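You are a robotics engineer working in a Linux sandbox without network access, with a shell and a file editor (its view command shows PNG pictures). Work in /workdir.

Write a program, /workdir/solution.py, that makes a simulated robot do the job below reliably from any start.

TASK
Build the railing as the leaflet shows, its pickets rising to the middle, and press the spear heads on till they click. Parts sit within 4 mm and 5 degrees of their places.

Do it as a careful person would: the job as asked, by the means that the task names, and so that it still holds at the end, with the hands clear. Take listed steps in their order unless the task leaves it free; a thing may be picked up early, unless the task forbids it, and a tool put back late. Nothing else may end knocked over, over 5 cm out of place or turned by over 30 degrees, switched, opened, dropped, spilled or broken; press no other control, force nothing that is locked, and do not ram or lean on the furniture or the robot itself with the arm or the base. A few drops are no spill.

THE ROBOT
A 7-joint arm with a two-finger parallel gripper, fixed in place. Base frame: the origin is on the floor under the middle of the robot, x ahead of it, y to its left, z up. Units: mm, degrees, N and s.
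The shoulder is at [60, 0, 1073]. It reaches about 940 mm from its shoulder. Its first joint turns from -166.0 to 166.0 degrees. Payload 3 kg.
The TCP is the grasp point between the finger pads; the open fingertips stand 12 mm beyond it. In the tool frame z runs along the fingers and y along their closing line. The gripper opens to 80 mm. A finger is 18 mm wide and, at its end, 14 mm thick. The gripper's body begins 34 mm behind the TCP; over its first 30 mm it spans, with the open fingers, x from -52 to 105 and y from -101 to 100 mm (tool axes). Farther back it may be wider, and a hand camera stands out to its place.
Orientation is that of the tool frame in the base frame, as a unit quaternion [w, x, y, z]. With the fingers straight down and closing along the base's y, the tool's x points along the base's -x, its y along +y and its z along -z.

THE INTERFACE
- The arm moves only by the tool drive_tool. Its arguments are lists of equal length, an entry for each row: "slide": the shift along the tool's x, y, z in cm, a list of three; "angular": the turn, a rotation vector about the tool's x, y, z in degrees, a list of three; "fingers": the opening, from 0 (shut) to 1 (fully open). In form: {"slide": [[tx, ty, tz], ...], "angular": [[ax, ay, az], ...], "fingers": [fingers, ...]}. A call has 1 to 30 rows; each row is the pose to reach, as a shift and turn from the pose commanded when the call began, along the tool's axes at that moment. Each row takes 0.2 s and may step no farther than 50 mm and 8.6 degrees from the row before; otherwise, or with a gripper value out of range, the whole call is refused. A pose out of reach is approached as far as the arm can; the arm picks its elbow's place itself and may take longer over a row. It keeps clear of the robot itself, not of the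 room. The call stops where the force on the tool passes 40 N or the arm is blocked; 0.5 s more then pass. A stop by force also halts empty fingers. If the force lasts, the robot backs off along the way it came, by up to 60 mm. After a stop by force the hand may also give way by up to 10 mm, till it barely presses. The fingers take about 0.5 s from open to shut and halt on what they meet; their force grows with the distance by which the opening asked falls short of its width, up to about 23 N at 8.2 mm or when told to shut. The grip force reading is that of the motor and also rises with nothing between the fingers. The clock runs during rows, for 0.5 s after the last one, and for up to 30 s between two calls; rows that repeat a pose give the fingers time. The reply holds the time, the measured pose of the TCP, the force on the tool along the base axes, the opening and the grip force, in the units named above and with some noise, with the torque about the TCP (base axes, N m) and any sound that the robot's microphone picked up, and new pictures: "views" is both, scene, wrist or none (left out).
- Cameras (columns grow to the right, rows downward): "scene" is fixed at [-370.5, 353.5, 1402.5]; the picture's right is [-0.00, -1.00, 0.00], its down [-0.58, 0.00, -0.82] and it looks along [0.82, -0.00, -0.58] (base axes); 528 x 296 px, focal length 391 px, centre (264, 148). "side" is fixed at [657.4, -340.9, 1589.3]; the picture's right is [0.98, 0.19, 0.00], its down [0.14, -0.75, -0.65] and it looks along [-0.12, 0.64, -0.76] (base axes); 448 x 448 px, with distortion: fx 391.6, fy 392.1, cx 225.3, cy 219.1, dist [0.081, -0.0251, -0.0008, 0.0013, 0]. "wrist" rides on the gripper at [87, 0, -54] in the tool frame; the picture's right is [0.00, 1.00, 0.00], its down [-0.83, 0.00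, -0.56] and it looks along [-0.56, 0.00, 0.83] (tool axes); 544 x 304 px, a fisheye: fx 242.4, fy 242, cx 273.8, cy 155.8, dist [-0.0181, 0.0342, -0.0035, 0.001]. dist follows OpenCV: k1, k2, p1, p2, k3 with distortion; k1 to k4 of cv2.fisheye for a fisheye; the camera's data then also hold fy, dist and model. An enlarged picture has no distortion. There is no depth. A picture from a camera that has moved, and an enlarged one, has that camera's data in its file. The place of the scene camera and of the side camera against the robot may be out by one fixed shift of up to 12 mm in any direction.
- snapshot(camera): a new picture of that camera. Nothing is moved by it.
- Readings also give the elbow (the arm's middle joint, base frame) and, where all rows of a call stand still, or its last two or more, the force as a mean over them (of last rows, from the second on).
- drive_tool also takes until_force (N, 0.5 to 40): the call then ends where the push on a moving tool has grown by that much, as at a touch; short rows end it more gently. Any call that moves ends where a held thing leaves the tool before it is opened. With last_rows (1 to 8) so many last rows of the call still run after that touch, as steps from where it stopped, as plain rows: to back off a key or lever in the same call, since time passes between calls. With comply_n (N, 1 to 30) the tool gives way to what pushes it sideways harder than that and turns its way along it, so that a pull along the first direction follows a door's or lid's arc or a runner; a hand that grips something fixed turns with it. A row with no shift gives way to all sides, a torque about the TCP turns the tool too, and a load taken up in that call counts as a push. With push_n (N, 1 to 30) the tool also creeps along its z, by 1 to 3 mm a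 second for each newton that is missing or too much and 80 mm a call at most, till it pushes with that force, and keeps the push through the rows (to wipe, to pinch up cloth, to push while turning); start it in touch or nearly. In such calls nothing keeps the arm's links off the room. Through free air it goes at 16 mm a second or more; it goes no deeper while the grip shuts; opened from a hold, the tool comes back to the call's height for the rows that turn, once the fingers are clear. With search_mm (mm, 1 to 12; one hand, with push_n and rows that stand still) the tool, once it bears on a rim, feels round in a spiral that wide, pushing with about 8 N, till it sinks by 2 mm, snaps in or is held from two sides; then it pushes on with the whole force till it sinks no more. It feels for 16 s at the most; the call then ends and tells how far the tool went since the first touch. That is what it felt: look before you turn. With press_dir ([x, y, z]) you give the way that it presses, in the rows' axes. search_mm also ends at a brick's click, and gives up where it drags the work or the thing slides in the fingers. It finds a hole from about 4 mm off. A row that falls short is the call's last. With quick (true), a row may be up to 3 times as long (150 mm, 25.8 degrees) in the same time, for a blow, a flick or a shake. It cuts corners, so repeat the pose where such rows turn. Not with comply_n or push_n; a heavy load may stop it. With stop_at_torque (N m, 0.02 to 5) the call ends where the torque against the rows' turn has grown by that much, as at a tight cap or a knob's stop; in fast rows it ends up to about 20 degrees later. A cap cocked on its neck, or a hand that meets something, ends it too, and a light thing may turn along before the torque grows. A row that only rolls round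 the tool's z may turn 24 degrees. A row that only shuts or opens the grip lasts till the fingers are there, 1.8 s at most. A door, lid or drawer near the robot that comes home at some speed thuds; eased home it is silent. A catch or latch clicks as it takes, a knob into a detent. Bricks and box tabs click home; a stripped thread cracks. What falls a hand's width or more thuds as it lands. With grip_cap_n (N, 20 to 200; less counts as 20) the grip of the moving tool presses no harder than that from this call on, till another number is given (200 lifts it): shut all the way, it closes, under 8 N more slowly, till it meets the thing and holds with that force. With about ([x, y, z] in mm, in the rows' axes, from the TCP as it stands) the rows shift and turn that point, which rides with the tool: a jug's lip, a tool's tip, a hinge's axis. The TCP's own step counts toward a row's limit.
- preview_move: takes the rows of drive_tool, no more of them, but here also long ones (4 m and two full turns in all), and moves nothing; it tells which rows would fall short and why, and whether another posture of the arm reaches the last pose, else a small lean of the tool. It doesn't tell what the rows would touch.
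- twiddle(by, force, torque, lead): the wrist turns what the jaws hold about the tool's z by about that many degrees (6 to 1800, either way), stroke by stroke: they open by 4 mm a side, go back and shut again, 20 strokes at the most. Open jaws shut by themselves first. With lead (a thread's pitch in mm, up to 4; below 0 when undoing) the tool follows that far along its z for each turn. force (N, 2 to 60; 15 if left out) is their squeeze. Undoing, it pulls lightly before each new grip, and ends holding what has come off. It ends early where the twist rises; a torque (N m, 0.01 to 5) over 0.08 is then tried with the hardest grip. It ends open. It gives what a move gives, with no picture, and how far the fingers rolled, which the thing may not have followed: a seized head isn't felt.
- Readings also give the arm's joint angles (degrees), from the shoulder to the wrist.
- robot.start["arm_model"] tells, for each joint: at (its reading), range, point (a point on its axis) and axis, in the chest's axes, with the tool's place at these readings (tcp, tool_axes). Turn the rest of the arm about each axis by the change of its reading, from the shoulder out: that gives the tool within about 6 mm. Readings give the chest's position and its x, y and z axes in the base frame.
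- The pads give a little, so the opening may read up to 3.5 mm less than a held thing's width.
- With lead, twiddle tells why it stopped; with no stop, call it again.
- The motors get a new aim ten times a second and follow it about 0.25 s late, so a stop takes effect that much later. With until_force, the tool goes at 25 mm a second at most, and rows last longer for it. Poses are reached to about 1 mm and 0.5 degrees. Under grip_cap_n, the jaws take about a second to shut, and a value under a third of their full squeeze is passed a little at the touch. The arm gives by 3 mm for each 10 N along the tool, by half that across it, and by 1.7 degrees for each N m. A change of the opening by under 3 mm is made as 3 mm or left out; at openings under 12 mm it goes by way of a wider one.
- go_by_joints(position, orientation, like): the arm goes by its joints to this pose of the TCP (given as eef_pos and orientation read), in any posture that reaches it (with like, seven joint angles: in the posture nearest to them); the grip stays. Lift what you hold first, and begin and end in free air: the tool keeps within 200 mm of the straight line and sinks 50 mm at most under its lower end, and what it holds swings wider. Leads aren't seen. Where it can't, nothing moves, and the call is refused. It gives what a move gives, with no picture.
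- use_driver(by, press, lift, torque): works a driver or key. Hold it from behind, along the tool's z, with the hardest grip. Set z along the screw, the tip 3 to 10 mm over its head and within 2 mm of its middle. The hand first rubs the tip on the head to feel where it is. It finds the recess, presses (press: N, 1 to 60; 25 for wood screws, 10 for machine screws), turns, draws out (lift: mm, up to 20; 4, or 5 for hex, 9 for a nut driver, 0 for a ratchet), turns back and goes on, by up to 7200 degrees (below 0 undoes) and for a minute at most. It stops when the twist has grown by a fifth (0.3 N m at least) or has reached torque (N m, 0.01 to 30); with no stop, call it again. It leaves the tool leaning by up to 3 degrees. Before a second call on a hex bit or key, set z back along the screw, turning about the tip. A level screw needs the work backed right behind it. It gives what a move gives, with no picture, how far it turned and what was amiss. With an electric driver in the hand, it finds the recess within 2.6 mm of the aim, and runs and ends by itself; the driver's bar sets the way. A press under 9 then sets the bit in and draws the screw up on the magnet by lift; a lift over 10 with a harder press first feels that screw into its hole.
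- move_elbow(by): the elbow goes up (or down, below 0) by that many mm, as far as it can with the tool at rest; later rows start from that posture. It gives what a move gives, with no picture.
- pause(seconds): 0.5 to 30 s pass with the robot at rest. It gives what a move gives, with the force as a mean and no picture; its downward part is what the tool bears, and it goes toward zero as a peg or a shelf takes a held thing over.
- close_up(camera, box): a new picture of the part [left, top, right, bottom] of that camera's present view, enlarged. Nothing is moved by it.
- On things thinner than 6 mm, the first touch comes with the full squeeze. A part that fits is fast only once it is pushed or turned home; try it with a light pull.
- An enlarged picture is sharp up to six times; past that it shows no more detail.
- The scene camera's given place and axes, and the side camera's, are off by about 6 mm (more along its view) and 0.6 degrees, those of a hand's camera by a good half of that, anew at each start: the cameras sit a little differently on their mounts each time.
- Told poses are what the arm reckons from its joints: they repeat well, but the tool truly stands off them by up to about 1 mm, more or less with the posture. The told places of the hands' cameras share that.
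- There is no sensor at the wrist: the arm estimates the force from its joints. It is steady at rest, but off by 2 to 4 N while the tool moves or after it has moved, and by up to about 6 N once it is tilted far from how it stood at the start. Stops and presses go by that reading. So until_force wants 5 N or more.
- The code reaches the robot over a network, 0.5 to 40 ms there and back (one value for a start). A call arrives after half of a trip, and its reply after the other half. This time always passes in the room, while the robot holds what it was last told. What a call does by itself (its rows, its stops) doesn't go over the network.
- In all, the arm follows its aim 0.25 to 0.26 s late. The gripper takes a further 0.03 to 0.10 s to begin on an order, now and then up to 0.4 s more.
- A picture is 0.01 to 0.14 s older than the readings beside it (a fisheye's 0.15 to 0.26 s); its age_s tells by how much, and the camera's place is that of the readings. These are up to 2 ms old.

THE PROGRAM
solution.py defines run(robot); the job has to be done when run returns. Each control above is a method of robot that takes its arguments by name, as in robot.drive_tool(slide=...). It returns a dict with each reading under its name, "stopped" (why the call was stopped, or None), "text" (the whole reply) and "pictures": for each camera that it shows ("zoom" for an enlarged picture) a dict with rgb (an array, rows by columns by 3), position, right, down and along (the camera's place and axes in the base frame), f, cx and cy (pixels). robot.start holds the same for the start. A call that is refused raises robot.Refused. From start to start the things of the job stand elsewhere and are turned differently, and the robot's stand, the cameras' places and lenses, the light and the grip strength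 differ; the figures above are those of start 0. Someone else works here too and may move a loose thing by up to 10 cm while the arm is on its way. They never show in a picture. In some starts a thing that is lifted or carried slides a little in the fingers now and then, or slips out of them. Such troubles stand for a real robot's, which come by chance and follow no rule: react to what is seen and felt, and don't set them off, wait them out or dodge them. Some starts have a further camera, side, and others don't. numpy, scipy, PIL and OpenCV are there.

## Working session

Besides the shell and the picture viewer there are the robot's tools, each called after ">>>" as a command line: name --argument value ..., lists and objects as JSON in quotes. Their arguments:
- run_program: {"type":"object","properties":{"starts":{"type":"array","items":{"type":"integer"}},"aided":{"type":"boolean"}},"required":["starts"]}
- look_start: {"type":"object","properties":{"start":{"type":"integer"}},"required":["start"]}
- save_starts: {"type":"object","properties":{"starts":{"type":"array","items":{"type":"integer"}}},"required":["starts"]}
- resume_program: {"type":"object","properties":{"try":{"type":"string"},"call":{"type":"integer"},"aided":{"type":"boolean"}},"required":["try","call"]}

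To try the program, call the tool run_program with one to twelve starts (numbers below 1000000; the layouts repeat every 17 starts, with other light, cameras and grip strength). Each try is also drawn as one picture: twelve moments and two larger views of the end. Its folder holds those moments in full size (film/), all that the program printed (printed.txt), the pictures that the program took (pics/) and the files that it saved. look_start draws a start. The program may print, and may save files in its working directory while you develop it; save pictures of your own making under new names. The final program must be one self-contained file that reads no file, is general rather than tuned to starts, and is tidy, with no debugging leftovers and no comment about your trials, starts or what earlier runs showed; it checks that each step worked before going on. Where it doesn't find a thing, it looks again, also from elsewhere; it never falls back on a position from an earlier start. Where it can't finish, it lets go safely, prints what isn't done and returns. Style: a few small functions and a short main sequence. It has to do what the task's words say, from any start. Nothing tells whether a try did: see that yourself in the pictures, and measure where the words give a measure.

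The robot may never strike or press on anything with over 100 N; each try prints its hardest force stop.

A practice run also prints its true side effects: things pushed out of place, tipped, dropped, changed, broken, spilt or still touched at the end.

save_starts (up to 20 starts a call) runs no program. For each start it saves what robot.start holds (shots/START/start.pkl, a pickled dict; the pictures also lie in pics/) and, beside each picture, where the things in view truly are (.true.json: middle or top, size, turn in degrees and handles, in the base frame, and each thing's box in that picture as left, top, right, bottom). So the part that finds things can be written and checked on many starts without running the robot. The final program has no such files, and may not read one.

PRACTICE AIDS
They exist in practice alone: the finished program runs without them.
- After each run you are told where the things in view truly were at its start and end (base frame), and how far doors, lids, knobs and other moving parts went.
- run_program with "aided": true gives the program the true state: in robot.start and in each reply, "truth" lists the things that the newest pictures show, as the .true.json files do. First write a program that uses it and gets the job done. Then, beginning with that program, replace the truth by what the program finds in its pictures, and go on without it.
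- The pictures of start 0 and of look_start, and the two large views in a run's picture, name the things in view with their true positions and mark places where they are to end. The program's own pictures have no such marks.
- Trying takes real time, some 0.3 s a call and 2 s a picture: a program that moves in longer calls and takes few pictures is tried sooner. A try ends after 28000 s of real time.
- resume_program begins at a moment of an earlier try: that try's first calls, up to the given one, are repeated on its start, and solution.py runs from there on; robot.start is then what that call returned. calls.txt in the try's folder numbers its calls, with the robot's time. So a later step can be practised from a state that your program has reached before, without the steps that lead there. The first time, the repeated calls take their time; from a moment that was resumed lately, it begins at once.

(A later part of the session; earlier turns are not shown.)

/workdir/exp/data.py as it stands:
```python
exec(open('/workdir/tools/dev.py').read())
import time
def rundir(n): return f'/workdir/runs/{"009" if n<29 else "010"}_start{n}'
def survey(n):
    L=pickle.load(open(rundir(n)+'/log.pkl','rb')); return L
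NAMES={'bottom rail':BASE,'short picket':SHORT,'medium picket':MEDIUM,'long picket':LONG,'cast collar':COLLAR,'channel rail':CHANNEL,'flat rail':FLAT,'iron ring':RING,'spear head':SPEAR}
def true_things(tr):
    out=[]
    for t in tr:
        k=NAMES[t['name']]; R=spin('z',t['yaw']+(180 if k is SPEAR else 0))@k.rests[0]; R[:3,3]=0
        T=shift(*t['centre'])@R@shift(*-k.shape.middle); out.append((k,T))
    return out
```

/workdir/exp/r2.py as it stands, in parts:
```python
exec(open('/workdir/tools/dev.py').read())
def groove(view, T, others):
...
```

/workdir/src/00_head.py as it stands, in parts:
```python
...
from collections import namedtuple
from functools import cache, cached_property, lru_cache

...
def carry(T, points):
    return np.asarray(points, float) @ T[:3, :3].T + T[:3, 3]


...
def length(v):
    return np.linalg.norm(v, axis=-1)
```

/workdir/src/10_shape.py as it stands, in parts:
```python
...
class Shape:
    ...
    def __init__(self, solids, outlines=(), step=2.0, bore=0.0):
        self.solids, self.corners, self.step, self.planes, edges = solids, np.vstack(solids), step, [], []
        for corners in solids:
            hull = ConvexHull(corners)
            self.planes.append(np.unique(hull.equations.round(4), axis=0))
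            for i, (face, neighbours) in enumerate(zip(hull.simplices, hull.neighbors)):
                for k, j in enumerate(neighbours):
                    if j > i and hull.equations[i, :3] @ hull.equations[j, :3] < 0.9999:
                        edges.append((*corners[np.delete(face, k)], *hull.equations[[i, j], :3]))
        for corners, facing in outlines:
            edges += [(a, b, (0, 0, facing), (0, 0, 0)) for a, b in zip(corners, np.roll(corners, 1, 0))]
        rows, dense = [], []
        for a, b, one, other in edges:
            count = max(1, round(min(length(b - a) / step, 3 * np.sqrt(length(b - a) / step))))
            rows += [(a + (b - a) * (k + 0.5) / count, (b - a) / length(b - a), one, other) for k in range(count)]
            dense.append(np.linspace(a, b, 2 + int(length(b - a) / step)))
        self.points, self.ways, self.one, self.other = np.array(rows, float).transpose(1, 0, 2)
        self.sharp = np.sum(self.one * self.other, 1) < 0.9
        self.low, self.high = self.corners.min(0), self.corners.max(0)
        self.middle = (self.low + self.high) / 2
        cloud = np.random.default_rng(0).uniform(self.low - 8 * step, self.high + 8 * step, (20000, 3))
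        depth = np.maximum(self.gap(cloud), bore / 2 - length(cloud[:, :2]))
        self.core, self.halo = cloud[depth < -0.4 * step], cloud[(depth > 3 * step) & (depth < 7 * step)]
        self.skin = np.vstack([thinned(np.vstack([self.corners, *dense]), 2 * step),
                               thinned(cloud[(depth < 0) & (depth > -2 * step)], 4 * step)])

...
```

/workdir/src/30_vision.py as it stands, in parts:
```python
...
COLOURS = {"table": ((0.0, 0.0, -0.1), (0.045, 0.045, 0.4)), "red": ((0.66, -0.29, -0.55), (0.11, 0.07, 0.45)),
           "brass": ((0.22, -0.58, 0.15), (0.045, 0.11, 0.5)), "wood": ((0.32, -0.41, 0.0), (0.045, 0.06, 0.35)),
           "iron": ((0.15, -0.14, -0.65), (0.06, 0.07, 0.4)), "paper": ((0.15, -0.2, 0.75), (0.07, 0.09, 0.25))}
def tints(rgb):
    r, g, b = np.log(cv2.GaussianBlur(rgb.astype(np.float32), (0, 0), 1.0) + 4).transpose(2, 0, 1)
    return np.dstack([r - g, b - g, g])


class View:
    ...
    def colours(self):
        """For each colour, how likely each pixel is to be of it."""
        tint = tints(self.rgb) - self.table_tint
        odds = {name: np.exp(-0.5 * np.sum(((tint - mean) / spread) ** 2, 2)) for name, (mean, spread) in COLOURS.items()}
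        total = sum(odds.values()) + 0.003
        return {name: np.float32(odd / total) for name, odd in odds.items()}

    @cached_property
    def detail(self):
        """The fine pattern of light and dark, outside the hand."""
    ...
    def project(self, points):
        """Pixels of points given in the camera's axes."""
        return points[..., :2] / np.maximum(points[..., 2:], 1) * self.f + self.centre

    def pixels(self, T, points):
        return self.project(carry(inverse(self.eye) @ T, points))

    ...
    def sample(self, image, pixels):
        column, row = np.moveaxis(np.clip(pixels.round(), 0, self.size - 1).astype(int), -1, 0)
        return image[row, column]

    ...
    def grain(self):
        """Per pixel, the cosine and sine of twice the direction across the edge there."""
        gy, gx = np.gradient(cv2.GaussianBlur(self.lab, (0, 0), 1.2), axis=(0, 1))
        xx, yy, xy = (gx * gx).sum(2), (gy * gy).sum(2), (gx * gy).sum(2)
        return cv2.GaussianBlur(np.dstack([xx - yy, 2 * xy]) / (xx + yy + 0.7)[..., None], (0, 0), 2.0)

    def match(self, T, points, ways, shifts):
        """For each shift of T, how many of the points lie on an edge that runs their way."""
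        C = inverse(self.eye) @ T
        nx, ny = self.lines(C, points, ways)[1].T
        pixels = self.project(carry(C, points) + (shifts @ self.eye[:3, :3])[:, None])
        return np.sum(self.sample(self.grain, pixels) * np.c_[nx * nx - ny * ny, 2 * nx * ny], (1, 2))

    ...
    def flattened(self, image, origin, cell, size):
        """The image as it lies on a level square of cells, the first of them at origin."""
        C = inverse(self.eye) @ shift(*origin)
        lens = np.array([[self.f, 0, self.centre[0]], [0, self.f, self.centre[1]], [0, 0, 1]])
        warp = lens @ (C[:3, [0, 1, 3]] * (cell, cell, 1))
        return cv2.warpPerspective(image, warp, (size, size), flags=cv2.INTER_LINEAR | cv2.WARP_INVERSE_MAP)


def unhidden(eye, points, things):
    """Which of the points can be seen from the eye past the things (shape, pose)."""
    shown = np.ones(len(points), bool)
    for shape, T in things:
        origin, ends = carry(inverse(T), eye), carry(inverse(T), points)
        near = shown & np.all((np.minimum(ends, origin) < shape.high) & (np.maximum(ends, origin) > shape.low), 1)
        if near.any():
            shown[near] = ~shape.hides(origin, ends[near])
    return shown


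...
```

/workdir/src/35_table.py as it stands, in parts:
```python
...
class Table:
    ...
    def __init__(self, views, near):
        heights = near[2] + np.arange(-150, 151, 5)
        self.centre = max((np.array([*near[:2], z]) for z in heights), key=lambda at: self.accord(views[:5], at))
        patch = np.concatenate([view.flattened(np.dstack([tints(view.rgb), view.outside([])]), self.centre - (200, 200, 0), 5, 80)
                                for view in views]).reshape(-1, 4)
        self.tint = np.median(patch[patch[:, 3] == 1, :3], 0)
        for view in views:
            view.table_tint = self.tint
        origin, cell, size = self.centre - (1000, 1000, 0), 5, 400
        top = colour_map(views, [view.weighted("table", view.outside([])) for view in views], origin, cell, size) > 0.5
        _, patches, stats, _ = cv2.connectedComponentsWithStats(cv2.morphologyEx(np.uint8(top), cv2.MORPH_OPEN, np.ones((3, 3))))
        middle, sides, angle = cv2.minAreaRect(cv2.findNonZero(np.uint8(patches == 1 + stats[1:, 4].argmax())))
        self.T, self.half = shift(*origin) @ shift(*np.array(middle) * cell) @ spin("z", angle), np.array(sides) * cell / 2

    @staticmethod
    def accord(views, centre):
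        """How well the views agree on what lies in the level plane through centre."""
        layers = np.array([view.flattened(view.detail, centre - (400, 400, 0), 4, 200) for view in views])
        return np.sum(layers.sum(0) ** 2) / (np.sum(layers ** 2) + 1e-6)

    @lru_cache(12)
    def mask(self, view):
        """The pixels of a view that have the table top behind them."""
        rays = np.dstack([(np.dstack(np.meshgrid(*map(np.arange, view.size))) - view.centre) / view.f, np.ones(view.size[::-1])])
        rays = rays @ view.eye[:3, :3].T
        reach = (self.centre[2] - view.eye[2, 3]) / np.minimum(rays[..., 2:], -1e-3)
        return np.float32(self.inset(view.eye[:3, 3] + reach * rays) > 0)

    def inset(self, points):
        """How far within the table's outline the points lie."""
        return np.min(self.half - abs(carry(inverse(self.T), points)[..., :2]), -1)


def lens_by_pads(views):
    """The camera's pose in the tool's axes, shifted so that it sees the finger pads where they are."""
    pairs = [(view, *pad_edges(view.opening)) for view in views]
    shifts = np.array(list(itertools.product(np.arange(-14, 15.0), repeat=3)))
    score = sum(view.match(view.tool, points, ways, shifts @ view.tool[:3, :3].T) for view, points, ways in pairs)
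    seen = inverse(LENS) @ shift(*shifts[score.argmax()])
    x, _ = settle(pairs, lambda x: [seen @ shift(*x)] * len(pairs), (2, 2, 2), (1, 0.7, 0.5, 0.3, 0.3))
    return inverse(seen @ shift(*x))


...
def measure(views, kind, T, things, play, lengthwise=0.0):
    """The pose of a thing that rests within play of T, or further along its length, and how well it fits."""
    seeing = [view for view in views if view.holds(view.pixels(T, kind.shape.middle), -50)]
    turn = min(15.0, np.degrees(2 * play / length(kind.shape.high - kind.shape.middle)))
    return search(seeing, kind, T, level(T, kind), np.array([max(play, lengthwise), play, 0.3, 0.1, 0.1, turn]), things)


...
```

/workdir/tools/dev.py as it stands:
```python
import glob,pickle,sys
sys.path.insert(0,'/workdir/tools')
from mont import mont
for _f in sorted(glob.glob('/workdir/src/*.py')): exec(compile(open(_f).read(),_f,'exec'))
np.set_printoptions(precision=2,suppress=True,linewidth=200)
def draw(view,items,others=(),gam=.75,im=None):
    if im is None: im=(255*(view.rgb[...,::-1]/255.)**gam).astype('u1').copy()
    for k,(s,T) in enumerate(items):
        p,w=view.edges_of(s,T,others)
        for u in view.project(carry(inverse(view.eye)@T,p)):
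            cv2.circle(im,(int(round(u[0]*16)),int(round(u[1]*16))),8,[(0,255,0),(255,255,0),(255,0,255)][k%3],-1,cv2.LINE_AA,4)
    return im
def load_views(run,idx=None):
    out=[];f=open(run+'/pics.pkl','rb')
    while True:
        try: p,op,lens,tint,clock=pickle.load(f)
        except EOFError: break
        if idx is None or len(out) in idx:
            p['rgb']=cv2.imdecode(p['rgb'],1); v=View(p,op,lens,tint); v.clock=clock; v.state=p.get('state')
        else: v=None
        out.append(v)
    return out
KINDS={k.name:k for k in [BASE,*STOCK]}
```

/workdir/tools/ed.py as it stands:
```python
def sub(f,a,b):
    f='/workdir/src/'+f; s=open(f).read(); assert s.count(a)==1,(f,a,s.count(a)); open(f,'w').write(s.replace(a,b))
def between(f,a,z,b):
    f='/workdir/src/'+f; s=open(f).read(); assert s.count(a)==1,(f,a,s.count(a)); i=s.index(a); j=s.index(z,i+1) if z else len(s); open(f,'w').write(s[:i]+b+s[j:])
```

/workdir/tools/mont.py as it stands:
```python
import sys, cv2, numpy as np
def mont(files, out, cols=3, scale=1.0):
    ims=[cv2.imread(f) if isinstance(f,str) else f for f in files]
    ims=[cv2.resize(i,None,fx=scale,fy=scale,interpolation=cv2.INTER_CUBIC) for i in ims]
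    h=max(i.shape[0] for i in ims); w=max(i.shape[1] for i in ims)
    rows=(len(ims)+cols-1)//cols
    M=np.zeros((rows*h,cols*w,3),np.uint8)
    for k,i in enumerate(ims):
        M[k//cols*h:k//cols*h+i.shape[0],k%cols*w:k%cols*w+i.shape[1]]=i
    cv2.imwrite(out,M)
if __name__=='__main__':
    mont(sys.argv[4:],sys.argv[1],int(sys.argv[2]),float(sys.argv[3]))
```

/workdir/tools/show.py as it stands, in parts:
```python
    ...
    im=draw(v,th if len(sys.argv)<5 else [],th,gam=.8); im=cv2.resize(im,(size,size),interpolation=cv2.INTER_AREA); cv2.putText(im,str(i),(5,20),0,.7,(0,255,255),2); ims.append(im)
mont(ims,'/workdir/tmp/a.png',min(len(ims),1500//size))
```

```bash
cd /workdir; for s in 17 18 22 23 26 30; do echo "-- $s"; ls runs/018_start$s 2>&1 | tr '\n' ' '; tail -n 2 runs/018_start$s/log.txt 2>/dev/null | cut -c1-200; done; ls runs/017_start72 runs/017_start74; free -g; df -h /workdir | tail -1; for s in 19 21 25 28 31 33; do echo "== $s"; grep -h "INJECT\|TROUBLE\|^things\|PUT" runs/018_start$s/log.txt | cut -c1-150; done; grep -n -B4 -A3 "force" runs/018_start21/log.txt | grep -v "mean force" | cut -c1-220 | tail -30
```

```text
-- 17
log.txt pics pics.pkl printed.txt solution.py things.pkl    mv 145 237.9 [ 682.9  144.  1223.7] err [-0.36  0.7  -0.34 -0.   -0.07  0.04] F [0.0, 0.9, 0.2] gap 80.0 0.1 q [  18   -5   -5  116   -1   31 -179] 
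   pic 26 f 405.5
-- 18
log.txt pics pics.pkl printed.txt solution.py things.pkl    mv 141 226.9 [ 684.9  136.9 1223.6] err [ 0.04  0.4   0.06  0.19 -0.17 -0.12] F [-0.1, -1.0, 1.6] gap 79.8 0.0 q [  26   -5  -13  116   -2   31 -179] 
   pic 26 f 405.5
-- 22
log.txt pics pics.pkl printed.txt solution.py things.pkl slots [0.68 0.01] [[0.03 0.42 0.21]]
find long picket 0 [0.32 0.33 0.25 0.27 0.4  0.31 0.31 0.36]
-- 23
log.txt pics pics.pkl printed.txt solution.py things.pkl   base 0.77 [-0.23  0.01  0.05 -0.   -0.01 -0.04]
slots [0.03 0.76] [[0.02 0.4  0.24]]
-- 26
log.txt pics pics.pkl printed.txt solution.py things.pkl    mv 141 230.5 [ 689.  -115.6 1223.9] err [-0.45 -0.23 -0.64  0.16 -0.04 -0.16] F [-1.8, -0.3, -0.1] gap 79.6 0.1 q [  -3   -5   -8  116   -1   31 -180] 
   pic 26 f 405.5
-- 30
log.txt pics pics.pkl printed.txt solution.py things.pkl    mv 145 238.8 [ 673.5  184.5 1223.9] err [-0.46 -0.1  -0.36  0.19 -0.36 -0.2 ] F [0.4, 0.5, 1.2] gap 80.0 0.0 q [  30   -5  -13  116   -2   31 -179] 
   pic 29 f 405.5
runs/017_start72:
log.txt
pics
pics.pkl
printed.txt
solution.py
things.pkl

runs/017_start74:
log.txt
pics
pics.pkl
printed.txt
solution.py
things.pkl
               total        used        free      shared  buff/cache   available
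Mem:               3           0           3           0           0           3
Swap:              0           0           0
/dev/vda        252G  4.2G   77G   6% /
== 19
things {} z 738.95 cpu 80.9
INJECT short picket lift [255.79 715.5  860.22] from [255.81 715.69 744.05]
TROUBLE a short picket slipped out of the fingers
INJECT collar lift [172.96 588.   824.18] from [172.96 588.   764.64]
TROUBLE a collar slipped out of the fingers
INJECT ring carry [719.1  438.43 870.4 ] from [760.96 325.06 772.78]
TROUBLE a ring slipped out of the fingers
INJECT spear head lift [617.52 167.31 777.76] from [596.74 187.53 747.75]
TROUBLE a spear head slipped out of the fingers
INJECT flat rail lift [362.95 360.98 805.93] from [362.95 360.98 755.78]
TROUBLE a flat rail slipped out of the fingers
TROUBLE a short picket slipped out of the fingers
INJECT ring carry [773.06 346.76 861.32] from [816.93 262.33 772.7 ]
TROUBLE a ring slipped out of the fingers
things {'ring': -1} z 738.95 cpu 172.9
== 21
things {} z 739.76 cpu 72.13
INJECT medium picket lift [202.54 724.05 859.91] from [202.42 723.83 744.86]
TROUBLE a medium picket slipped out of the fingers
INJECT collar carry [159.35 548.59 850.61] from [123.85 540.44 764.99]
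TROUBLE a collar slipped out of the fingers
INJECT ring lift [592.56 292.88 822.15] from [592.56 292.88 773.49]
TROUBLE a ring slipped out of the fingers
INJECT spear head carry [497.15 438.17 853.39] from [548.24 388.5  748.37]
TROUBLE a spear head slipped out of the fingers
INJECT channel rail lift [284.49 389.05 795.87] from [284.49 389.05 753.95]
TROUBLE a channel rail slipped out of the fingers
INJECT short picket lift [241.22 707.38 883.28] from [241.05 707.2  744.81]
TROUBLE a short picket slipped out of the fingers
INJECT ring lift [676.44 278.37 820.23] from [676.44 278.37 773.21]
TROUBLE a ring slipped out of the fingers
things {'ring': -1} z 739.76 cpu 167.16
== 25
things {} z 738.48 cpu 73.4
INJECT short picket carry [ 367.5   672.8  1049.51] from [286.93 779.65 743.78]
TROUBLE a short picket slipped out of the fingers
INJECT collar lift [ 69.18 561.95 812.48] from [ 69.18 561.95 764.48]
TROUBLE a collar slipped out of the fingers
INJECT ring carry [563.43 414.81 870.92] from [636.48 317.47 772.35]
TROUBLE a ring slipped out of the fingers
INJECT spear head carry [551.18 275.24 861.01] from [552.52 183.1  747.1 ]
TROUBLE a spear head slipped out of the fingers
INJECT channel rail carry [322.03 462.24 874.09] from [236.52 461.24 752.61]
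TROUBLE a channel rail slipped out of the fingers
TROUBLE something was in the way to a long picket
INJECT ring carry [680.2  346.26 841.5 ] from [687.77 339.61 772.38]
TROUBLE a ring slipped out of the fingers
things {'ring': -2} z 738.48 cpu 181.66
== 28
things {} z 739.33 cpu 71.27
INJECT short picket carry [ 520.23  551.19 1049.33] from [358.5  639.19 744.48]
TROUBLE a short picket slipped out of the fingers
INJECT collar carry [384.83 528.12 930.13] from [275.94 545.77 765.13]
TROUBLE a collar slipped out of the fingers
INJECT ring carry [691.55 448.2  888.04] from [756.03 307.   773.09]
TROUBLE a ring slipped out of the fingers
INJECT spear head carry [685.42 221.07 825.72] from [637.94 194.58 747.93]
TROUBLE a spear head slipped out of the fingers
INJECT channel rail carry [512.26 429.89 843.96] from [465.38 375.16 753.53]
TROUBLE a channel rail slipped out of the fingers
INJECT short picket carry [489.51 535.44 956.76] from [314.23 709.63 744.44]
TROUBLE a short picket slipped out of the fingers
INJECT ring lift [815.46 247.61 836.31] from [815.46 247.61 773.08]
TROUBLE a ring slipped out of the fingers
things {'short picket': -2, 'channel rail': -1, 'ring': -2} z 739.33 cpu 188.36
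== 31
things {} z 739.7 cpu 69.18
INJECT short picket carry [216.01 655.42 887.79] from [102.22 638.16 744.69]
TROUBLE a short picket slipped out of the fingers
TROUBLE the fingers missed a collar
INJECT ring carry [547.8  364.94 883.73] from [636.33 200.29 773.41]
TROUBLE a ring slipped out of the fingers
INJECT spear head lift [560.77 549.15 795.47] from [531.78 550.04 748.03]
TROUBLE a spear head slipped out of the fingers
INJECT flat rail carry [325.99 422.54 852.9 ] from [301.05 368.34 756.11]
TROUBLE a flat rail slipped out of the fingers
INJECT long picket lift [ 79.9  673.79 911.26] from [ 80.06 673.81 744.77]
TROUBLE a long picket slipped out of the fingers
INJECT ring carry [ 467.1   637.5  1049.31] from [596.66 274.42 773.5 ]
TROUBLE a ring slipped out of the fingers
things {'channel rail': -1, 'ring': -1} z 739.7 cpu 196.6
== 33
things {} z 739.72 cpu 73.72
INJECT long picket carry [ 697.78  360.17 1061.45] from [704.81 452.21 744.87]
TROUBLE a long picket slipped out of the fingers
INJECT collar carry [ 645.38   38.71 1050.42] from [733.33 572.65 764.95]
TROUBLE a collar slipped out of the fingers
INJECT ring lift [ 655.36 -334.15  820.39] from [ 655.41 -334.29  773.37]
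TROUBLE a ring slipped out of the fingers
INJECT spear head carry [ 516.11 -167.9   847.39] from [ 448.12 -232.22  748.28]
TROUBLE a spear head slipped out of the fingers
INJECT channel rail lift [497.43  83.93 811.4 ] from [497.43  83.93 753.96]
TROUBLE a channel rail slipped out of the fingers
TROUBLE something was in the way to a medium picket
INJECT ring carry [ 724.42 -183.25  872.73] from [ 719.53 -257.49  773.53]
TROUBLE a ring slipped out of the fingers
things {'long picket': -1, 'collar': -1} z 739.72 cpu 178.99
86-   mv 77 141.7 [486.4 452.1 860.4] err [-0.03  0.09  0.38  0.02 -0.13  0.15] F [0.5, 0.3, 1.5] gap 16.3 41.5 q [ 56  28 -11 115  38  35  68]  stops so far: 1, the hardest at 40 N
87-INJECT spear head carry [497.15 438.17 853.39] from [548.24 388.5  748.37]
90-TROUBLE a spear head slipped out of the fingers
91-   mv 81 150.8 [285.8 388.6 830.9] err [-0.19 -0.43 -0.01 -0.08  0.16 -0.13] F [1.0, 1.3, 0.5] gap 0.0 29.5 q [ 55  12   5 147  -3  22 -78]  stops so far: 1, the hardest at 40 N
92-   pic 15 f 329.4
93-  locate channel rail 0.6 [ 0.56  0.15  0.    0.   -0.    0.05] TRUE [-2.5  0.  -0.2] tilt 0
95-   mv 85 156.7 [285.2 388.1 765.1] err [ 0.14 -0.12  0.02  0.06 -0.13  0.03] F [-0.2, 1.7, -0.4] gap 35.0 0.1 q [ 57  23   2 145  -3  12 -78]  stops so far: 1, the hardest at 40 N
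97-   mv 87 159.6 [284.8 388.1 802. ] err [-0.17  0.14  0.2   0.06 -0.13  0.03] F [0.9, -1.1, -2.4] gap 23.8 41.9 q [ 56  17   3 146  -2  17 -79]  stops so far: 1, the hardest at 40 N
98-INJECT channel rail lift [284.49 389.05 795.87] from [284.49 389.05 753.95]
101-TROUBLE a channel rail slipped out of the fingers
102-   mv 91 166.4 [ 241.9  706.3 1034.7] err [-0.34 -0.11  0.27 -0.2   0.01 -0.12] F [2.5, -0.1, 1.9] gap 0.0 32.4 q [ 76  36   0  72   0  73 -81]  stops so far: 1, the hardest at 40 N
103-   mv 92 167.3 [242.4 706.4 975. ] err [ 0.08 -0.4  -0.03 -0.07  0.1  -0.12] F [1.9, -0.9, 1.8] gap 0.0 32.6 q [ 75  38   0  77   0  65 -81]  stops so far: 1, the hardest at 40 N
104-   pic 16 f 955.7
105-  locate short picket 0.91 [ 0.46 -0.36  0.01 -0.    0.   -0.04] TRUE [-1.8  1.4 -0.2] tilt 0
107-   mv 96 173.5 [241.8 706.8 899.9] err [-0.08 -0.04  0.25  0.2  -0.31  0.31] F [0.5, -0.9, 2.7] gap 21.0 0.1 q [ 75  43   1  80  -1  57 -80]  stops so far: 1, the hardest at 40 N
109-   mv 98 176.8 [241.8 706.4 953.7] err [ 0.08  0.33 -0.07  0.2  -0.31  0.31] F [1.2, -0.6, 0.3] gap 9.8 41.7 q [ 74  39   2  79  -1  62 -80]  stops so far: 1, the hardest at 40 N
110-INJECT short picket lift [241.22 707.38 883.28] from [241.05 707.2  744.81]
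113-TROUBLE a short picket slipped out of the fingers
114-   mv 102 184.9 [ 242.2  705.1 1013.6] err [ 0.34  0.08  0.37  0.06 -0.12  0.06] F [1.1, -0.2, 2.5] gap 0.0 32.2 q [ 74  36   3  75  -1  69 -80]  stops so far: 1, the hardest at 40 N
115-   mv 103 187.9 [673.5 278.6 866.1] err [-0.22 -0.93  0.28 -0.16 -0.04 -0.02] F [2.5, 1.8, 3.2] gap 0.0 32.4 q [  25   34    0  102   -4   40 -142]  stops so far: 1, the hardest at 40 N
116-   pic 17 f 1067.0
117-  locate ring 0.86 [-0.93  0.05  0.5   0.   -0.13 -0.  ] TRUE [-0.6  1.4 -0.8] tilt 90
119-   mv 107 194.3 [675.  277.6 802.2] err [ 0.32  0.59 -0.69 -0.14 -0.04 -0.15] F [-0.9, 0.7, 1.1] gap 23.0 0.0 q [  24   42    0  100   -5   34 -142]  stops so far: 1, the hardest at 40 N
121-   mv 109 197.3 [674.3 277.7 848.4] err [-0.45  0.61  0.07 -0.03 -0.05 -0.14] F [0.5, 1.4, -0.1] gap 11.4 42.0 q [  24   36    1  102   -6   38 -142]  stops so far: 1, the hardest at 40 N
122-INJECT ring lift [676.44 278.37 820.23] from [676.44 278.37 773.21]
125-TROUBLE a ring slipped out of the fingers
126-   mv 113 201.8 [675.5 277.7 849.4] err [-0.03 -0.41 -0.07 -0.04 -0.04 -0.07] F [0.4, 1.2, 0.5] gap 0.0 28.6 q [  24   36    1  101   -6   38 -142]  stops so far: 1, the hardest at 40 N
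128-   mv 115 207.5 [ 476.    61.6 1223. ] err [ 0.18  0.33  0.29 -0.12  0.11 -0.13] F [0.3, -1.2, 0.7] gap 79.8 0.0 q [  7 -25   1 122   1  83  -1]  stops so far: 1, the hardest at 40 N
129-   pic 18 f 405.5
130-   mv 118 210.1 [ 435.5  186.9 1223.4] err [0.36 0.51 0.07 0.22 0.05 0.12] F [1.7, 1.4, 2.1] gap 79.8 0.0 q [ 26 -25   0 122   0  83   0]  stops so far: 1, the hardest at 40 N
```

```bash
cd /workdir; for d in runs/018_* runs/017_*; do echo "$d $(stat -c '%y' $d/solution.py | cut -c12-19) $(stat -c '%w' $d/log.txt | cut -c12-19) lastpic $(stat -c '%y' $d/pics.pkl | cut -c12-19) log $(stat -c '%y' $d/log.txt | cut -c12-19) $(ls $d/film.png 2>/dev/null | wc -l) $(du -sm $d/pics | cut -f1)"; done; tail -n 3 runs/017_start7[24]/log.txt | cut -c1-200; cat runs/018_start17/printed.txt; dmesg 2>/dev/null | tail -20; nproc
```

```text
runs/018_start17 19:00:51 19:00:57 lastpic 19:10:30 log 19:10:30 0 10
runs/018_start18 19:01:04 19:01:10 lastpic 19:10:53 log 19:10:53 0 12
runs/018_start19 19:00:51 19:00:56 lastpic 19:11:20 log 19:23:26 1 11
runs/018_start21 19:01:04 19:01:08 lastpic 19:11:23 log 19:23:38 1 11
runs/018_start22 19:00:50 19:00:56 lastpic 19:10:17 log 19:21:34 0 11
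runs/018_start23 19:00:51 19:00:56 lastpic 19:10:11 log 19:11:13 0 11
runs/018_start25 19:01:19 19:01:24 lastpic 19:21:56 log 19:25:05 1 11
runs/018_start26 19:01:18 19:01:23 lastpic 19:11:13 log 19:11:13 0 10
runs/018_start28 19:01:06 19:01:11 lastpic 19:21:35 log 19:25:08 1 10
runs/018_start30 19:01:04 19:01:10 lastpic 19:11:15 log 19:11:15 0 13
runs/018_start31 19:01:16 19:01:20 lastpic 19:21:56 log 19:25:18 1 13
runs/018_start33 19:01:17 19:01:21 lastpic 19:21:24 log 19:24:40 1 10
runs/017_start62 17:41:44 17:41:49 lastpic 18:29:06 log 18:29:36 1 49
runs/017_start63 17:41:44 17:41:49 lastpic 18:29:02 log 18:30:08 1 52
runs/017_start64 17:42:17 17:42:26 lastpic 18:28:14 log 18:28:17 1 40
runs/017_start65 17:42:17 17:42:26 lastpic 18:27:38 log 18:27:43 1 40
runs/017_start66 17:42:02 17:42:06 lastpic 18:27:57 log 18:28:00 1 35
runs/017_start67 17:42:02 17:42:05 lastpic 18:31:50 log 18:31:53 1 36
runs/017_start69 17:42:01 17:42:06 lastpic 18:25:34 log 18:25:39 1 32
runs/017_start70 17:41:44 17:41:48 lastpic 18:30:55 log 18:30:59 1 48
runs/017_start71 17:42:19 17:42:26 lastpic 18:39:19 log 18:39:22 1 65
runs/017_start72 17:41:43 17:41:48 lastpic 17:56:09 log 17:56:09 0 24
runs/017_start73 17:42:18 17:42:26 lastpic 18:30:48 log 18:31:15 1 65
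runs/017_start74 17:42:00 17:42:04 lastpic 17:56:20 log 17:56:20 0 17
==> runs/017_start72/log.txt <==
   pic 52 f 405.5
   mv 268 379.9 [ 645.1  258.3 1223.6] err [-0.33 -0.42 -0.01 -0.02  0.06  0.04] F [-0.7, -1.0, -1.7] gap 79.7 0.0 q [  38   -5  -14  116   -2   31 -178] 
   pic 53 f 405.5

==> runs/017_start74/log.txt <==
   pic 48 f 405.5
   mv 216 325.0 [ 685.8  131.7 1223.9] err [-0.38 -0.13 -0.34  0.21 -0.08  0.21] F [-1.3, -0.9, -1.0] gap 79.9 0.0 q [  18   -5   -6  116    0   31 -180] 
   pic 49 f 405.5
2
```

```bash
cd /workdir; grep -n "stops so far" runs/018_start21/log.txt | head -1; sed -n 72,86p runs/018_start21/log.txt | cut -c1-260; cat exp/s5.py
```

```text
51:   mv 45 82.0 [203.4 725.1 947.4] err [-0.57 -1.3  -7.14  0.49 -0.05 -0.18] F [0.0, 1.5, 4.1] gap 0.0 32.7 q [ 79  41   0  76   0  62 -78] stopped in row 1: the force on the tool passed its limit at 40 N (the readings are from after the stop); the commanded pose is now the measured one mean force: [0.26, -0.75, 5.18] stops so far: 1, the hardest at 40 N stopped in row 1: the force on the tool passed its limit at 40 N (the readings are from after the stop); the commanded pose is now the measured one
   mv 64 117.8 [596.1 291.2 802.4] err [ 0.45  0.51 -0.7   0.31  0.26 -0.2 ] F [0.9, 0.2, 0.9] gap 11.5 42.1 q [  25   35    3  110    2   38 -145]  mean force: [0.93, 0.39, 0.86] stops so far: 1, the hardest at 40 N
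   mv 65 119.8 [595.6 291.  851.2] err [-0.02  0.79 -0.8   0.44  0.36 -0.2 ] F [-0.2, 0.2, 2.6] gap 11.5 42.0 q [  24   30    4  111    2   43 -144]  stops so far: 1, the hardest at 40 N
INJECT ring lift [592.56 292.88 822.15] from [592.56 292.88 773.49]
   mv 66 121.1 [595.4 291.3 851. ] err [-0.25  0.52 -0.58  0.29  0.03 -0.2 ] F [-0.8, -1.1, 4.0] gap 17.4 0.0 q [  24   30    4  111    2   43 -144]  mean force: [-0.72, -0.97, 3.76] stops so far: 1, the hardest at 40 N
   mv 68 123.4 [595.4 291.3 851.1] err [-0.26  0.52 -0.68  0.29  0.03 -0.2 ] F [-0.8, -1.2, 4.0] gap 0.0 32.7 q [  24   30    4  111    2   43 -144]  mean force: [-0.76, -1.13, 3.99] stops so far: 1, the hardest at 40 N
TROUBLE a ring slipped out of the fingers
   mv 69 130.0 [548.4 376.1 821.4] err [0.23 0.13 0.08 0.23 0.05 0.1 ] F [1.7, 1.4, 2.4] gap 0.0 32.5 q [ 53  32 -16 116  52  29  86]  stops so far: 1, the hardest at 40 N
   pic 14 f 983.8
  locate spear head 0.85 [-0.09  0.39 -1.07 -0.1   0.01  0.  ] 
   mv 72 132.7 [548.5 377.3 821.2] err [ 0.2  -0.14  0.39  0.05  0.03  0.09] F [1.4, 1.4, 1.6] gap 28.0 0.1 q [ 53  33 -16 116  52  29  86]  mean force: [1.52, 1.37, 1.81] stops so far: 1, the hardest at 40 N
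   mv 73 135.8 [548.1 376.3 757.4] err [-0.55 -0.52 -0.54 -0.32  0.11 -0.14] F [1.0, 1.6, 2.2] gap 28.0 0.0 q [ 49  41 -11 113  59  24  79]  stops so far: 1, the hardest at 40 N
   mv 74 137.2 [548.1 376.3 757.5] err [-0.51 -0.52 -0.64 -0.24  0.03 -0.13] F [0.9, 1.9, 2.2] gap 16.3 42.2 q [ 49  41 -11 113  59  24  79]  mean force: [0.98, 1.82, 2.15] stops so far: 1, the hardest at 40 N
   mv 75 138.3 [547.9 376.3 776.7] err [-0.78 -0.72  0.12 -0.27  0.03  0.03] F [1.4, 1.2, 2.4] gap 16.3 42.0 q [ 50  38 -12 114  57  26  81]  stops so far: 1, the hardest at 40 N
   mv 76 139.4 [548.3 376.3 821. ] err [-0.81 -0.32  0.25 -0.24  0.03 -0.13] F [0.1, 3.0, 1.2] gap 16.3 42.5 q [ 53  32 -16 116  52  28  86]  stops so far: 1, the hardest at 40 N
   mv 77 141.7 [486.4 452.1 860.4] err [-0.03  0.09  0.38  0.02 -0.13  0.15] F [0.5, 0.3, 1.5] gap 16.3 41.5 q [ 56  28 -11 115  38  35  68]  stops so far: 1, the hardest at 40 N
exec(open('/workdir/exp/data.py').read())
LINES=[]
def log(*a): LINES.append(a)
def err(t,truth):
    c=[u for u in truth if u.kind is t.kind]
    u=min(c,key=lambda u:length(u.middle-t.middle))
    return length(u.middle-t.middle),min(length(apart(u.T@S,t.T)[3:]) for S in t.kind.turns)
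def truth_of(n):
    th={}
    for l in survey(17+n%17):
        for k,U in true_things(l[3]): th[(k.name,tuple(U[:3,3].round()))]=Thing(k,U)
    return list(th.values())
def sight(n):
    V=load_views(glob.glob(f'/workdir/runs/01[23]_start{n}')[0]); views=V[:9]
    az=heading(views[2].tool[:3,3]-[60,0,0]); near=np.array([60+560*np.cos(np.radians(az)),560*np.sin(np.radians(az)),743.])
    return views,*first_sight(views,V[9:11],near)
if __name__=='__main__':
  for n in eval(sys.argv[1]):
    t0=time.time(); LINES.clear(); views,lens,tb,base=sight(n); truth=truth_of(n); things=[base]; t1=time.time()
    take_stock(views,tb,things,False)
    line=f'{n} z{base.T[2,3]:.1f} base {err(base,truth)[0]:.1f} {np.array([l[1][0] for l in LINES if l[0]=="rail"])}'
    for l in [l for l in LINES if l[0]!='rail']:
        if l[0]=='slots': line+=' '+' '.join(','.join(f'{100*x:.0f}' for x in np.diff(m)) for m in l[2][np.argsort(l[2][:,2])])
        else:
            c=STOCK[KINDS[l[1]]]; s=np.r_[np.sort(l[3])[::-1],np.zeros(6)]; line+=f' |{l[1][:2]}{l[1][-1]}{"" if l[2]==c else "!!%d"%l[2]} {100*s[c-1]:.0f}/{100*s[c]:.0f}'
    bad=[(t.kind.name,*np.round(err(t,truth)).tolist()) for t in things if t.kind.colour not in('wood','paper') and t.kind is not SPEAR and (err(t,truth)[0]>3 or err(t,truth)[1]>10)]
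    print(line,bad,round(t1-t0),round(time.time()-t1),flush=True)
    ims=[draw(v,[tuple(t) for t in things],things) for v in views]; mont(ims,f'/workdir/tmp/inv{n%17}.png',3,.8)
    pickle.dump(([(t.kind.name,t.T) for t in things],tb.T,tb.half,tb.centre),open(f'/workdir/tmp/inv{n%17}.pkl','wb'))
```

```bash
cd /workdir; export OMP_NUM_THREADS=1 OPENBLAS_NUM_THREADS=1; python - <<'E'
exec(open('/workdir/tools/ed.py').read())
sub('30_vision.py','''        tint = tints(self.rgb) - self.table_tint
        odds = {name: np.exp(-0.5 * np.sum(((tint - mean) / spread) ** 2, 2)) for name, (mean, spread) in COLOURS.items()}
        total = sum(odds.values()) + 0.003
        return {name: np.float32(odd / total) for name, odd in odds.items()}

    @cached_property
    def detail(self):''','''        tint = tints(self.rgb) - self.table_tint
        odds = [np.exp(-0.5 * np.sum(((tint - mean) / spread) ** 2, 2)) for mean, spread in np.float32([*COLOURS.values()])]
        total = sum(odds) + 0.003
        return {name: np.float16(odd / total) for name, odd in zip(COLOURS, odds)}

    def detail(self):''')
sub('30_vision.py','''        return cv2.GaussianBlur(np.dstack([xx - yy, 2 * xy]) / (xx + yy + 0.7)[..., None], (0, 0), 2.0)''','''        return np.float16(cv2.GaussianBlur(np.dstack([xx - yy, 2 * xy]) / (xx + yy + 0.7)[..., None], (0, 0), 2.0))''')
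sub('30_vision.py','''        return image[row, column]''','''        return np.float32(image[row, column])''')
sub('30_vision.py','''    for shape, T in things:
        origin, ends = carry(inverse(T), eye), carry(inverse(T), points)
        near =''','''    if not len(points):
        return shown
    middle = points.mean(0)
    sight, spread = middle - eye, length(points - middle).max()
    centres = np.array([T[:3, :3] @ shape.middle + T[:3, 3] for shape, T in things]).reshape(-1, 3) - eye
    along = np.clip(centres @ sight / (sight @ sight), 0, 1)
    for (shape, T), aside in zip(things, length(centres - along[:, None] * sight)):
        if aside > shape.radius + spread:
            continue
        origin, ends = (eye - T[:3, 3]) @ T[:3, :3], (points - T[:3, 3]) @ T[:3, :3]
        near =''')
sub('10_shape.py','''        self.middle = (self.low + self.high) / 2
''','''        self.middle, self.radius = (self.low + self.high) / 2, length(self.high - self.low) / 2
''')
sub('35_table.py','''        self.centre = max((np.array([*near[:2], z]) for z in heights), key=lambda at: self.accord(views[:5], at))
''','''        details = {view: view.detail() for view in views[:5]}
        self.centre = max((np.array([*near[:2], z]) for z in heights), key=lambda at: self.accord(details, at))
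''')
sub('35_table.py','''    def accord(views, centre):
        """How well the views agree on what lies in the level plane through centre."""
        layers = np.array([view.flattened(view.detail, centre - (400, 400, 0), 4, 200) for view in views])''','''    def accord(details, centre):
        """How well the details of some views agree on what lies in the level plane through centre."""
        layers = np.array([view.flattened(detail, centre - (400, 400, 0), 4, 200) for view, detail in details.items()])''')
between('35_table.py','''    @lru_cache(12)''','''    def inset(''','''    def mask(self, view):
        """The pixels of a view that have the table top behind them."""
        top = carry(self.T, np.mgrid[-1:1:40j, -1:1:40j, :1].reshape(3, -1).T * (*self.half, 0))
        top = carry(inverse(view.eye), top + (0, 0, self.centre[2] - self.T[2, 3]))
        outline = cv2.convexHull(view.project(top[top[:, 2] > 50]).round().astype(np.int32))
        return cv2.fillConvexPoly(np.zeros(view.size[::-1], np.float32), outline, 1)

''')
sub('35_table.py','''    shifts = np.array(list(itertools.product(np.arange(-14, 15.0), repeat=3)))
    score = sum(view.match(view.tool, points, ways, shifts @ view.tool[:3, :3].T) for view, points, ways in pairs)
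''','''    shifts = np.array(list(itertools.product(np.arange(-14, 15.0), repeat=3)))
    score = np.hstack([sum(view.match(view.tool, points, ways, part @ view.tool[:3, :3].T) for view, points, ways in pairs)
                       for part in np.split(shifts, 29)])
''')
sub('35_table.py','''np.degrees(2 * play / length(kind.shape.high - kind.shape.middle))''','''np.degrees(2 * play / kind.shape.radius)''')
sub('00_head.py','cache, cached_property, lru_cache','cache, cached_property')
E
grep -n "table_tint = \|self.tint = " src/*.py; python exp/m1.py | cut -c1-170 | head -34
```

```text
src/30_vision.py:20:        self.eye, self.opening, self.table_tint = self.tool @ lens, opening, table_tint
src/35_table.py:35:        self.tint = np.median(patch[patch[:, 3] == 1, :3], 0)
src/35_table.py:37:            view.table_tint = self.tint
start rss 10 anon 3 peak 10 cpu 0.0
imports rss 77 anon 36 peak 77 cpu 0.6
module rss 103 anon 60 peak 152 cpu 1.3
(544, 544, 3) (544, 544, 3)
views rss 150 anon 103 peak 152 cpu 1.7
pads rss 170 anon 122 peak 170 cpu 2.2
first sight rss 239 anon 188 peak 239 cpu 9.2
stock rss 239 anon 188 peak 239 cpu 45.2
         3068724 function calls in 34.213 seconds

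   Ordered by: internal time
   List reduced from 228 to 14 due to restriction <14>

   ncalls  tottime  percall  cumtime  percall filename:lineno(function)
   109800    4.790    0.000    4.790    0.000 {scaleAdd}
    50176    3.076    0.000    3.076    0.000 /workdir/src/30_vision.py:39(project)
     4162    2.811    0.001    6.515    0.002 /workdir/src/30_vision.py:76(nearest_edge)
   188744    2.637    0.000    2.637    0.000 {method 'reduce' of 'numpy.ufunc' objects}
    16267    2.225    0.000    3.510    0.000 /workdir/src/10_shape.py:52(hides)
     3212    2.112    0.001    3.333    0.001 /workdir/src/30_vision.py:49(sample)
      756    2.051    0.003    2.051    0.003 {warpPerspective}
     2583    1.780    0.001    8.025    0.003 /workdir/src/30_vision.py:101(match)
     4666    1.536    0.000    6.013    0.001 /workdir/src/30_vision.py:129(unhidden)
     4162    1.072    0.000    1.072    0.000 {remap}
        9    0.833    0.093    8.207    0.912 /workdir/src/30_vision.py:259(spot)
    63362    0.816    0.000    0.848    0.000 /workdir/src/00_head.py:49(carry)
      190    0.598    0.003    9.135    0.048 /workdir/src/30_vision.py:148(settle)


         3068724 function calls in 34.213 seconds

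   Ordered by: cumulative time
   List reduced from 228 to 22 due to restriction <22>
```

```bash
cd /workdir; export OMP_NUM_THREADS=1 OPENBLAS_NUM_THREADS=1; cat > exp/d1.py <<'E'
exec(open('/workdir/tools/dev.py').read())
ims=[]
for run in sorted(glob.glob('/workdir/runs/018_*')):
    vs=load_views(run); first=vs[8].state['truth'] if vs[8].state else None
    V=vs[-9:]; t0={}; 
    start=[t for v in vs[:9] for t in v.state['truth']]
    moved={}
    for v in V:
        for t in v.state['truth']:
            if not any(u['name']==t['name'] and length(np.subtract(u['centre'],t['centre']))<6 and abs(u['tilt']-t['tilt'])<4 for u in start):
                moved[t['name'],tuple(t['centre'])]=t
    seen=[]
    for t in moved.values():
        if any(length(np.subtract(t['centre'],c))<4 for c in seen): continue
        seen.append(t['centre'])
        print(run[-2:],t['name'],t['centre'],'yaw',t['yaw'],'tilt',t['tilt'])
        c=np.array([t['centre']]); v=min(V[:5],key=lambda v:length(v.pixels(np.eye(4),c)[0]-v.size/2))
        p=v.pixels(np.eye(4),c)[0]; r=max(45,max(t['size'])*.55)
        im=cv2.getRectSubPix(v.rgb[...,::-1].copy(),(int(2*r),int(2*r)),tuple(map(float,p))); im=cv2.resize((255*(im/255.)**.75).astype('u1'),(187,187),interpolation=cv2.INTER_CUBIC)
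        cv2.putText(im,f"{run[-2:]} {t['name'].split()[-1]} {t['tilt']}",(3,14),0,.5,(0,255,255),1); ims.append(im)
mont(ims,'/workdir/tmp/a.png',8)
E
rm -f tmp/a.png; python exp/d1.py
```

```text
17 long picket [519.0, 492.0, 745.0] yaw 138.0 tilt 90
17 medium picket [486.0, 623.0, 745.0] yaw -46.0 tilt 90
17 cast collar [189.0, 548.0, 755.0] yaw -139.0 tilt 90
17 iron ring [670.0, 243.0, 760.0] yaw -78.0 tilt 180
18 iron ring [797.0, 253.0, 758.0] yaw -50.0 tilt 171
18 spear head [670.0, 302.0, 749.0] yaw -45.0 tilt 89
19 iron ring [717.0, 453.0, 766.0] yaw -61.0 tilt 90
19 iron ring [750.0, 462.0, 746.0] yaw -10.0 tilt 180
21 cast collar [160.0, 547.0, 765.0] yaw 32.0 tilt 0
21 iron ring [599.0, 316.0, 755.0] yaw -21.0 tilt 21
22 long picket [459.0, 440.0, 777.0] yaw 60.0 tilt 95
22 flat rail [407.0, 367.0, 765.0] yaw -94.0 tilt 11
22 iron ring [711.0, 374.0, 746.0] yaw -66.0 tilt 180
23 medium picket [416.0, 564.0, 776.0] yaw -43.0 tilt 71
23 cast collar [136.0, 561.0, 755.0] yaw -126.0 tilt 90
23 flat rail [390.0, 398.0, 742.0] yaw -45.0 tilt 0
23 iron ring [556.0, 359.0, 746.0] yaw 92.0 tilt 0
25 short picket [298.0, 737.0, 780.0] yaw -74.0 tilt 90
25 cast collar [39.0, 621.0, 755.0] yaw 149.0 tilt 90
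25 channel rail [322.0, 463.0, 751.0] yaw -47.0 tilt 0
25 iron ring [575.0, 410.0, 766.0] yaw -91.0 tilt 67
25 iron ring [709.0, 360.0, 754.0] yaw -60.0 tilt 18
26 long picket [625.0, 595.0, 880.0] yaw -110.0 tilt 0
26 iron ring [699.0, -47.0, 746.0] yaw -92.0 tilt 0
26 iron ring [631.0, -119.0, 759.0] yaw -17.0 tilt 168
28 short picket [546.0, 491.0, 768.0] yaw -47.0 tilt 107
28 short picket [424.0, 439.0, 771.0] yaw 43.0 tilt 109
28 cast collar [318.0, 566.0, 755.0] yaw 55.0 tilt 90
28 channel rail [515.0, 429.0, 771.0] yaw -65.0 tilt 10
28 iron ring [673.0, 423.0, 746.0] yaw -26.0 tilt 180
28 iron ring [833.0, 263.0, 760.0] yaw -44.0 tilt 0
30 short picket [275.0, 663.0, 745.0] yaw -144.0 tilt 90
30 cast collar [486.0, 452.0, 803.0] yaw -29.0 tilt 0
30 flat rail [410.0, 375.0, 755.0] yaw -69.0 tilt 9
30 iron ring [597.0, 164.0, 754.0] yaw -44.0 tilt 160
30 iron ring [702.0, 259.0, 766.0] yaw -63.0 tilt 90
30 spear head [568.0, 274.0, 749.0] yaw 37.0 tilt 89
31 short picket [335.0, 709.0, 745.0] yaw -64.0 tilt 90
31 cast collar [191.0, 780.0, 765.0] yaw -140.0 tilt 0
31 flat rail [322.0, 424.0, 766.0] yaw -41.0 tilt 0
31 iron ring [467.0, 638.0, 804.0] yaw -48.0 tilt 90
31 iron ring [546.0, 366.0, 766.0] yaw -56.0 tilt 90
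33 long picket [716.0, 364.0, 878.0] yaw -76.0 tilt 14
33 cast collar [632.0, -6.0, 793.0] yaw 170.0 tilt 90
33 iron ring [724.0, -183.0, 766.0] yaw -78.0 tilt 90
33 iron ring [631.0, -331.0, 755.0] yaw -97.0 tilt 158
33 spear head [515.0, -167.0, 749.0] yaw -98.0 tilt 89
```

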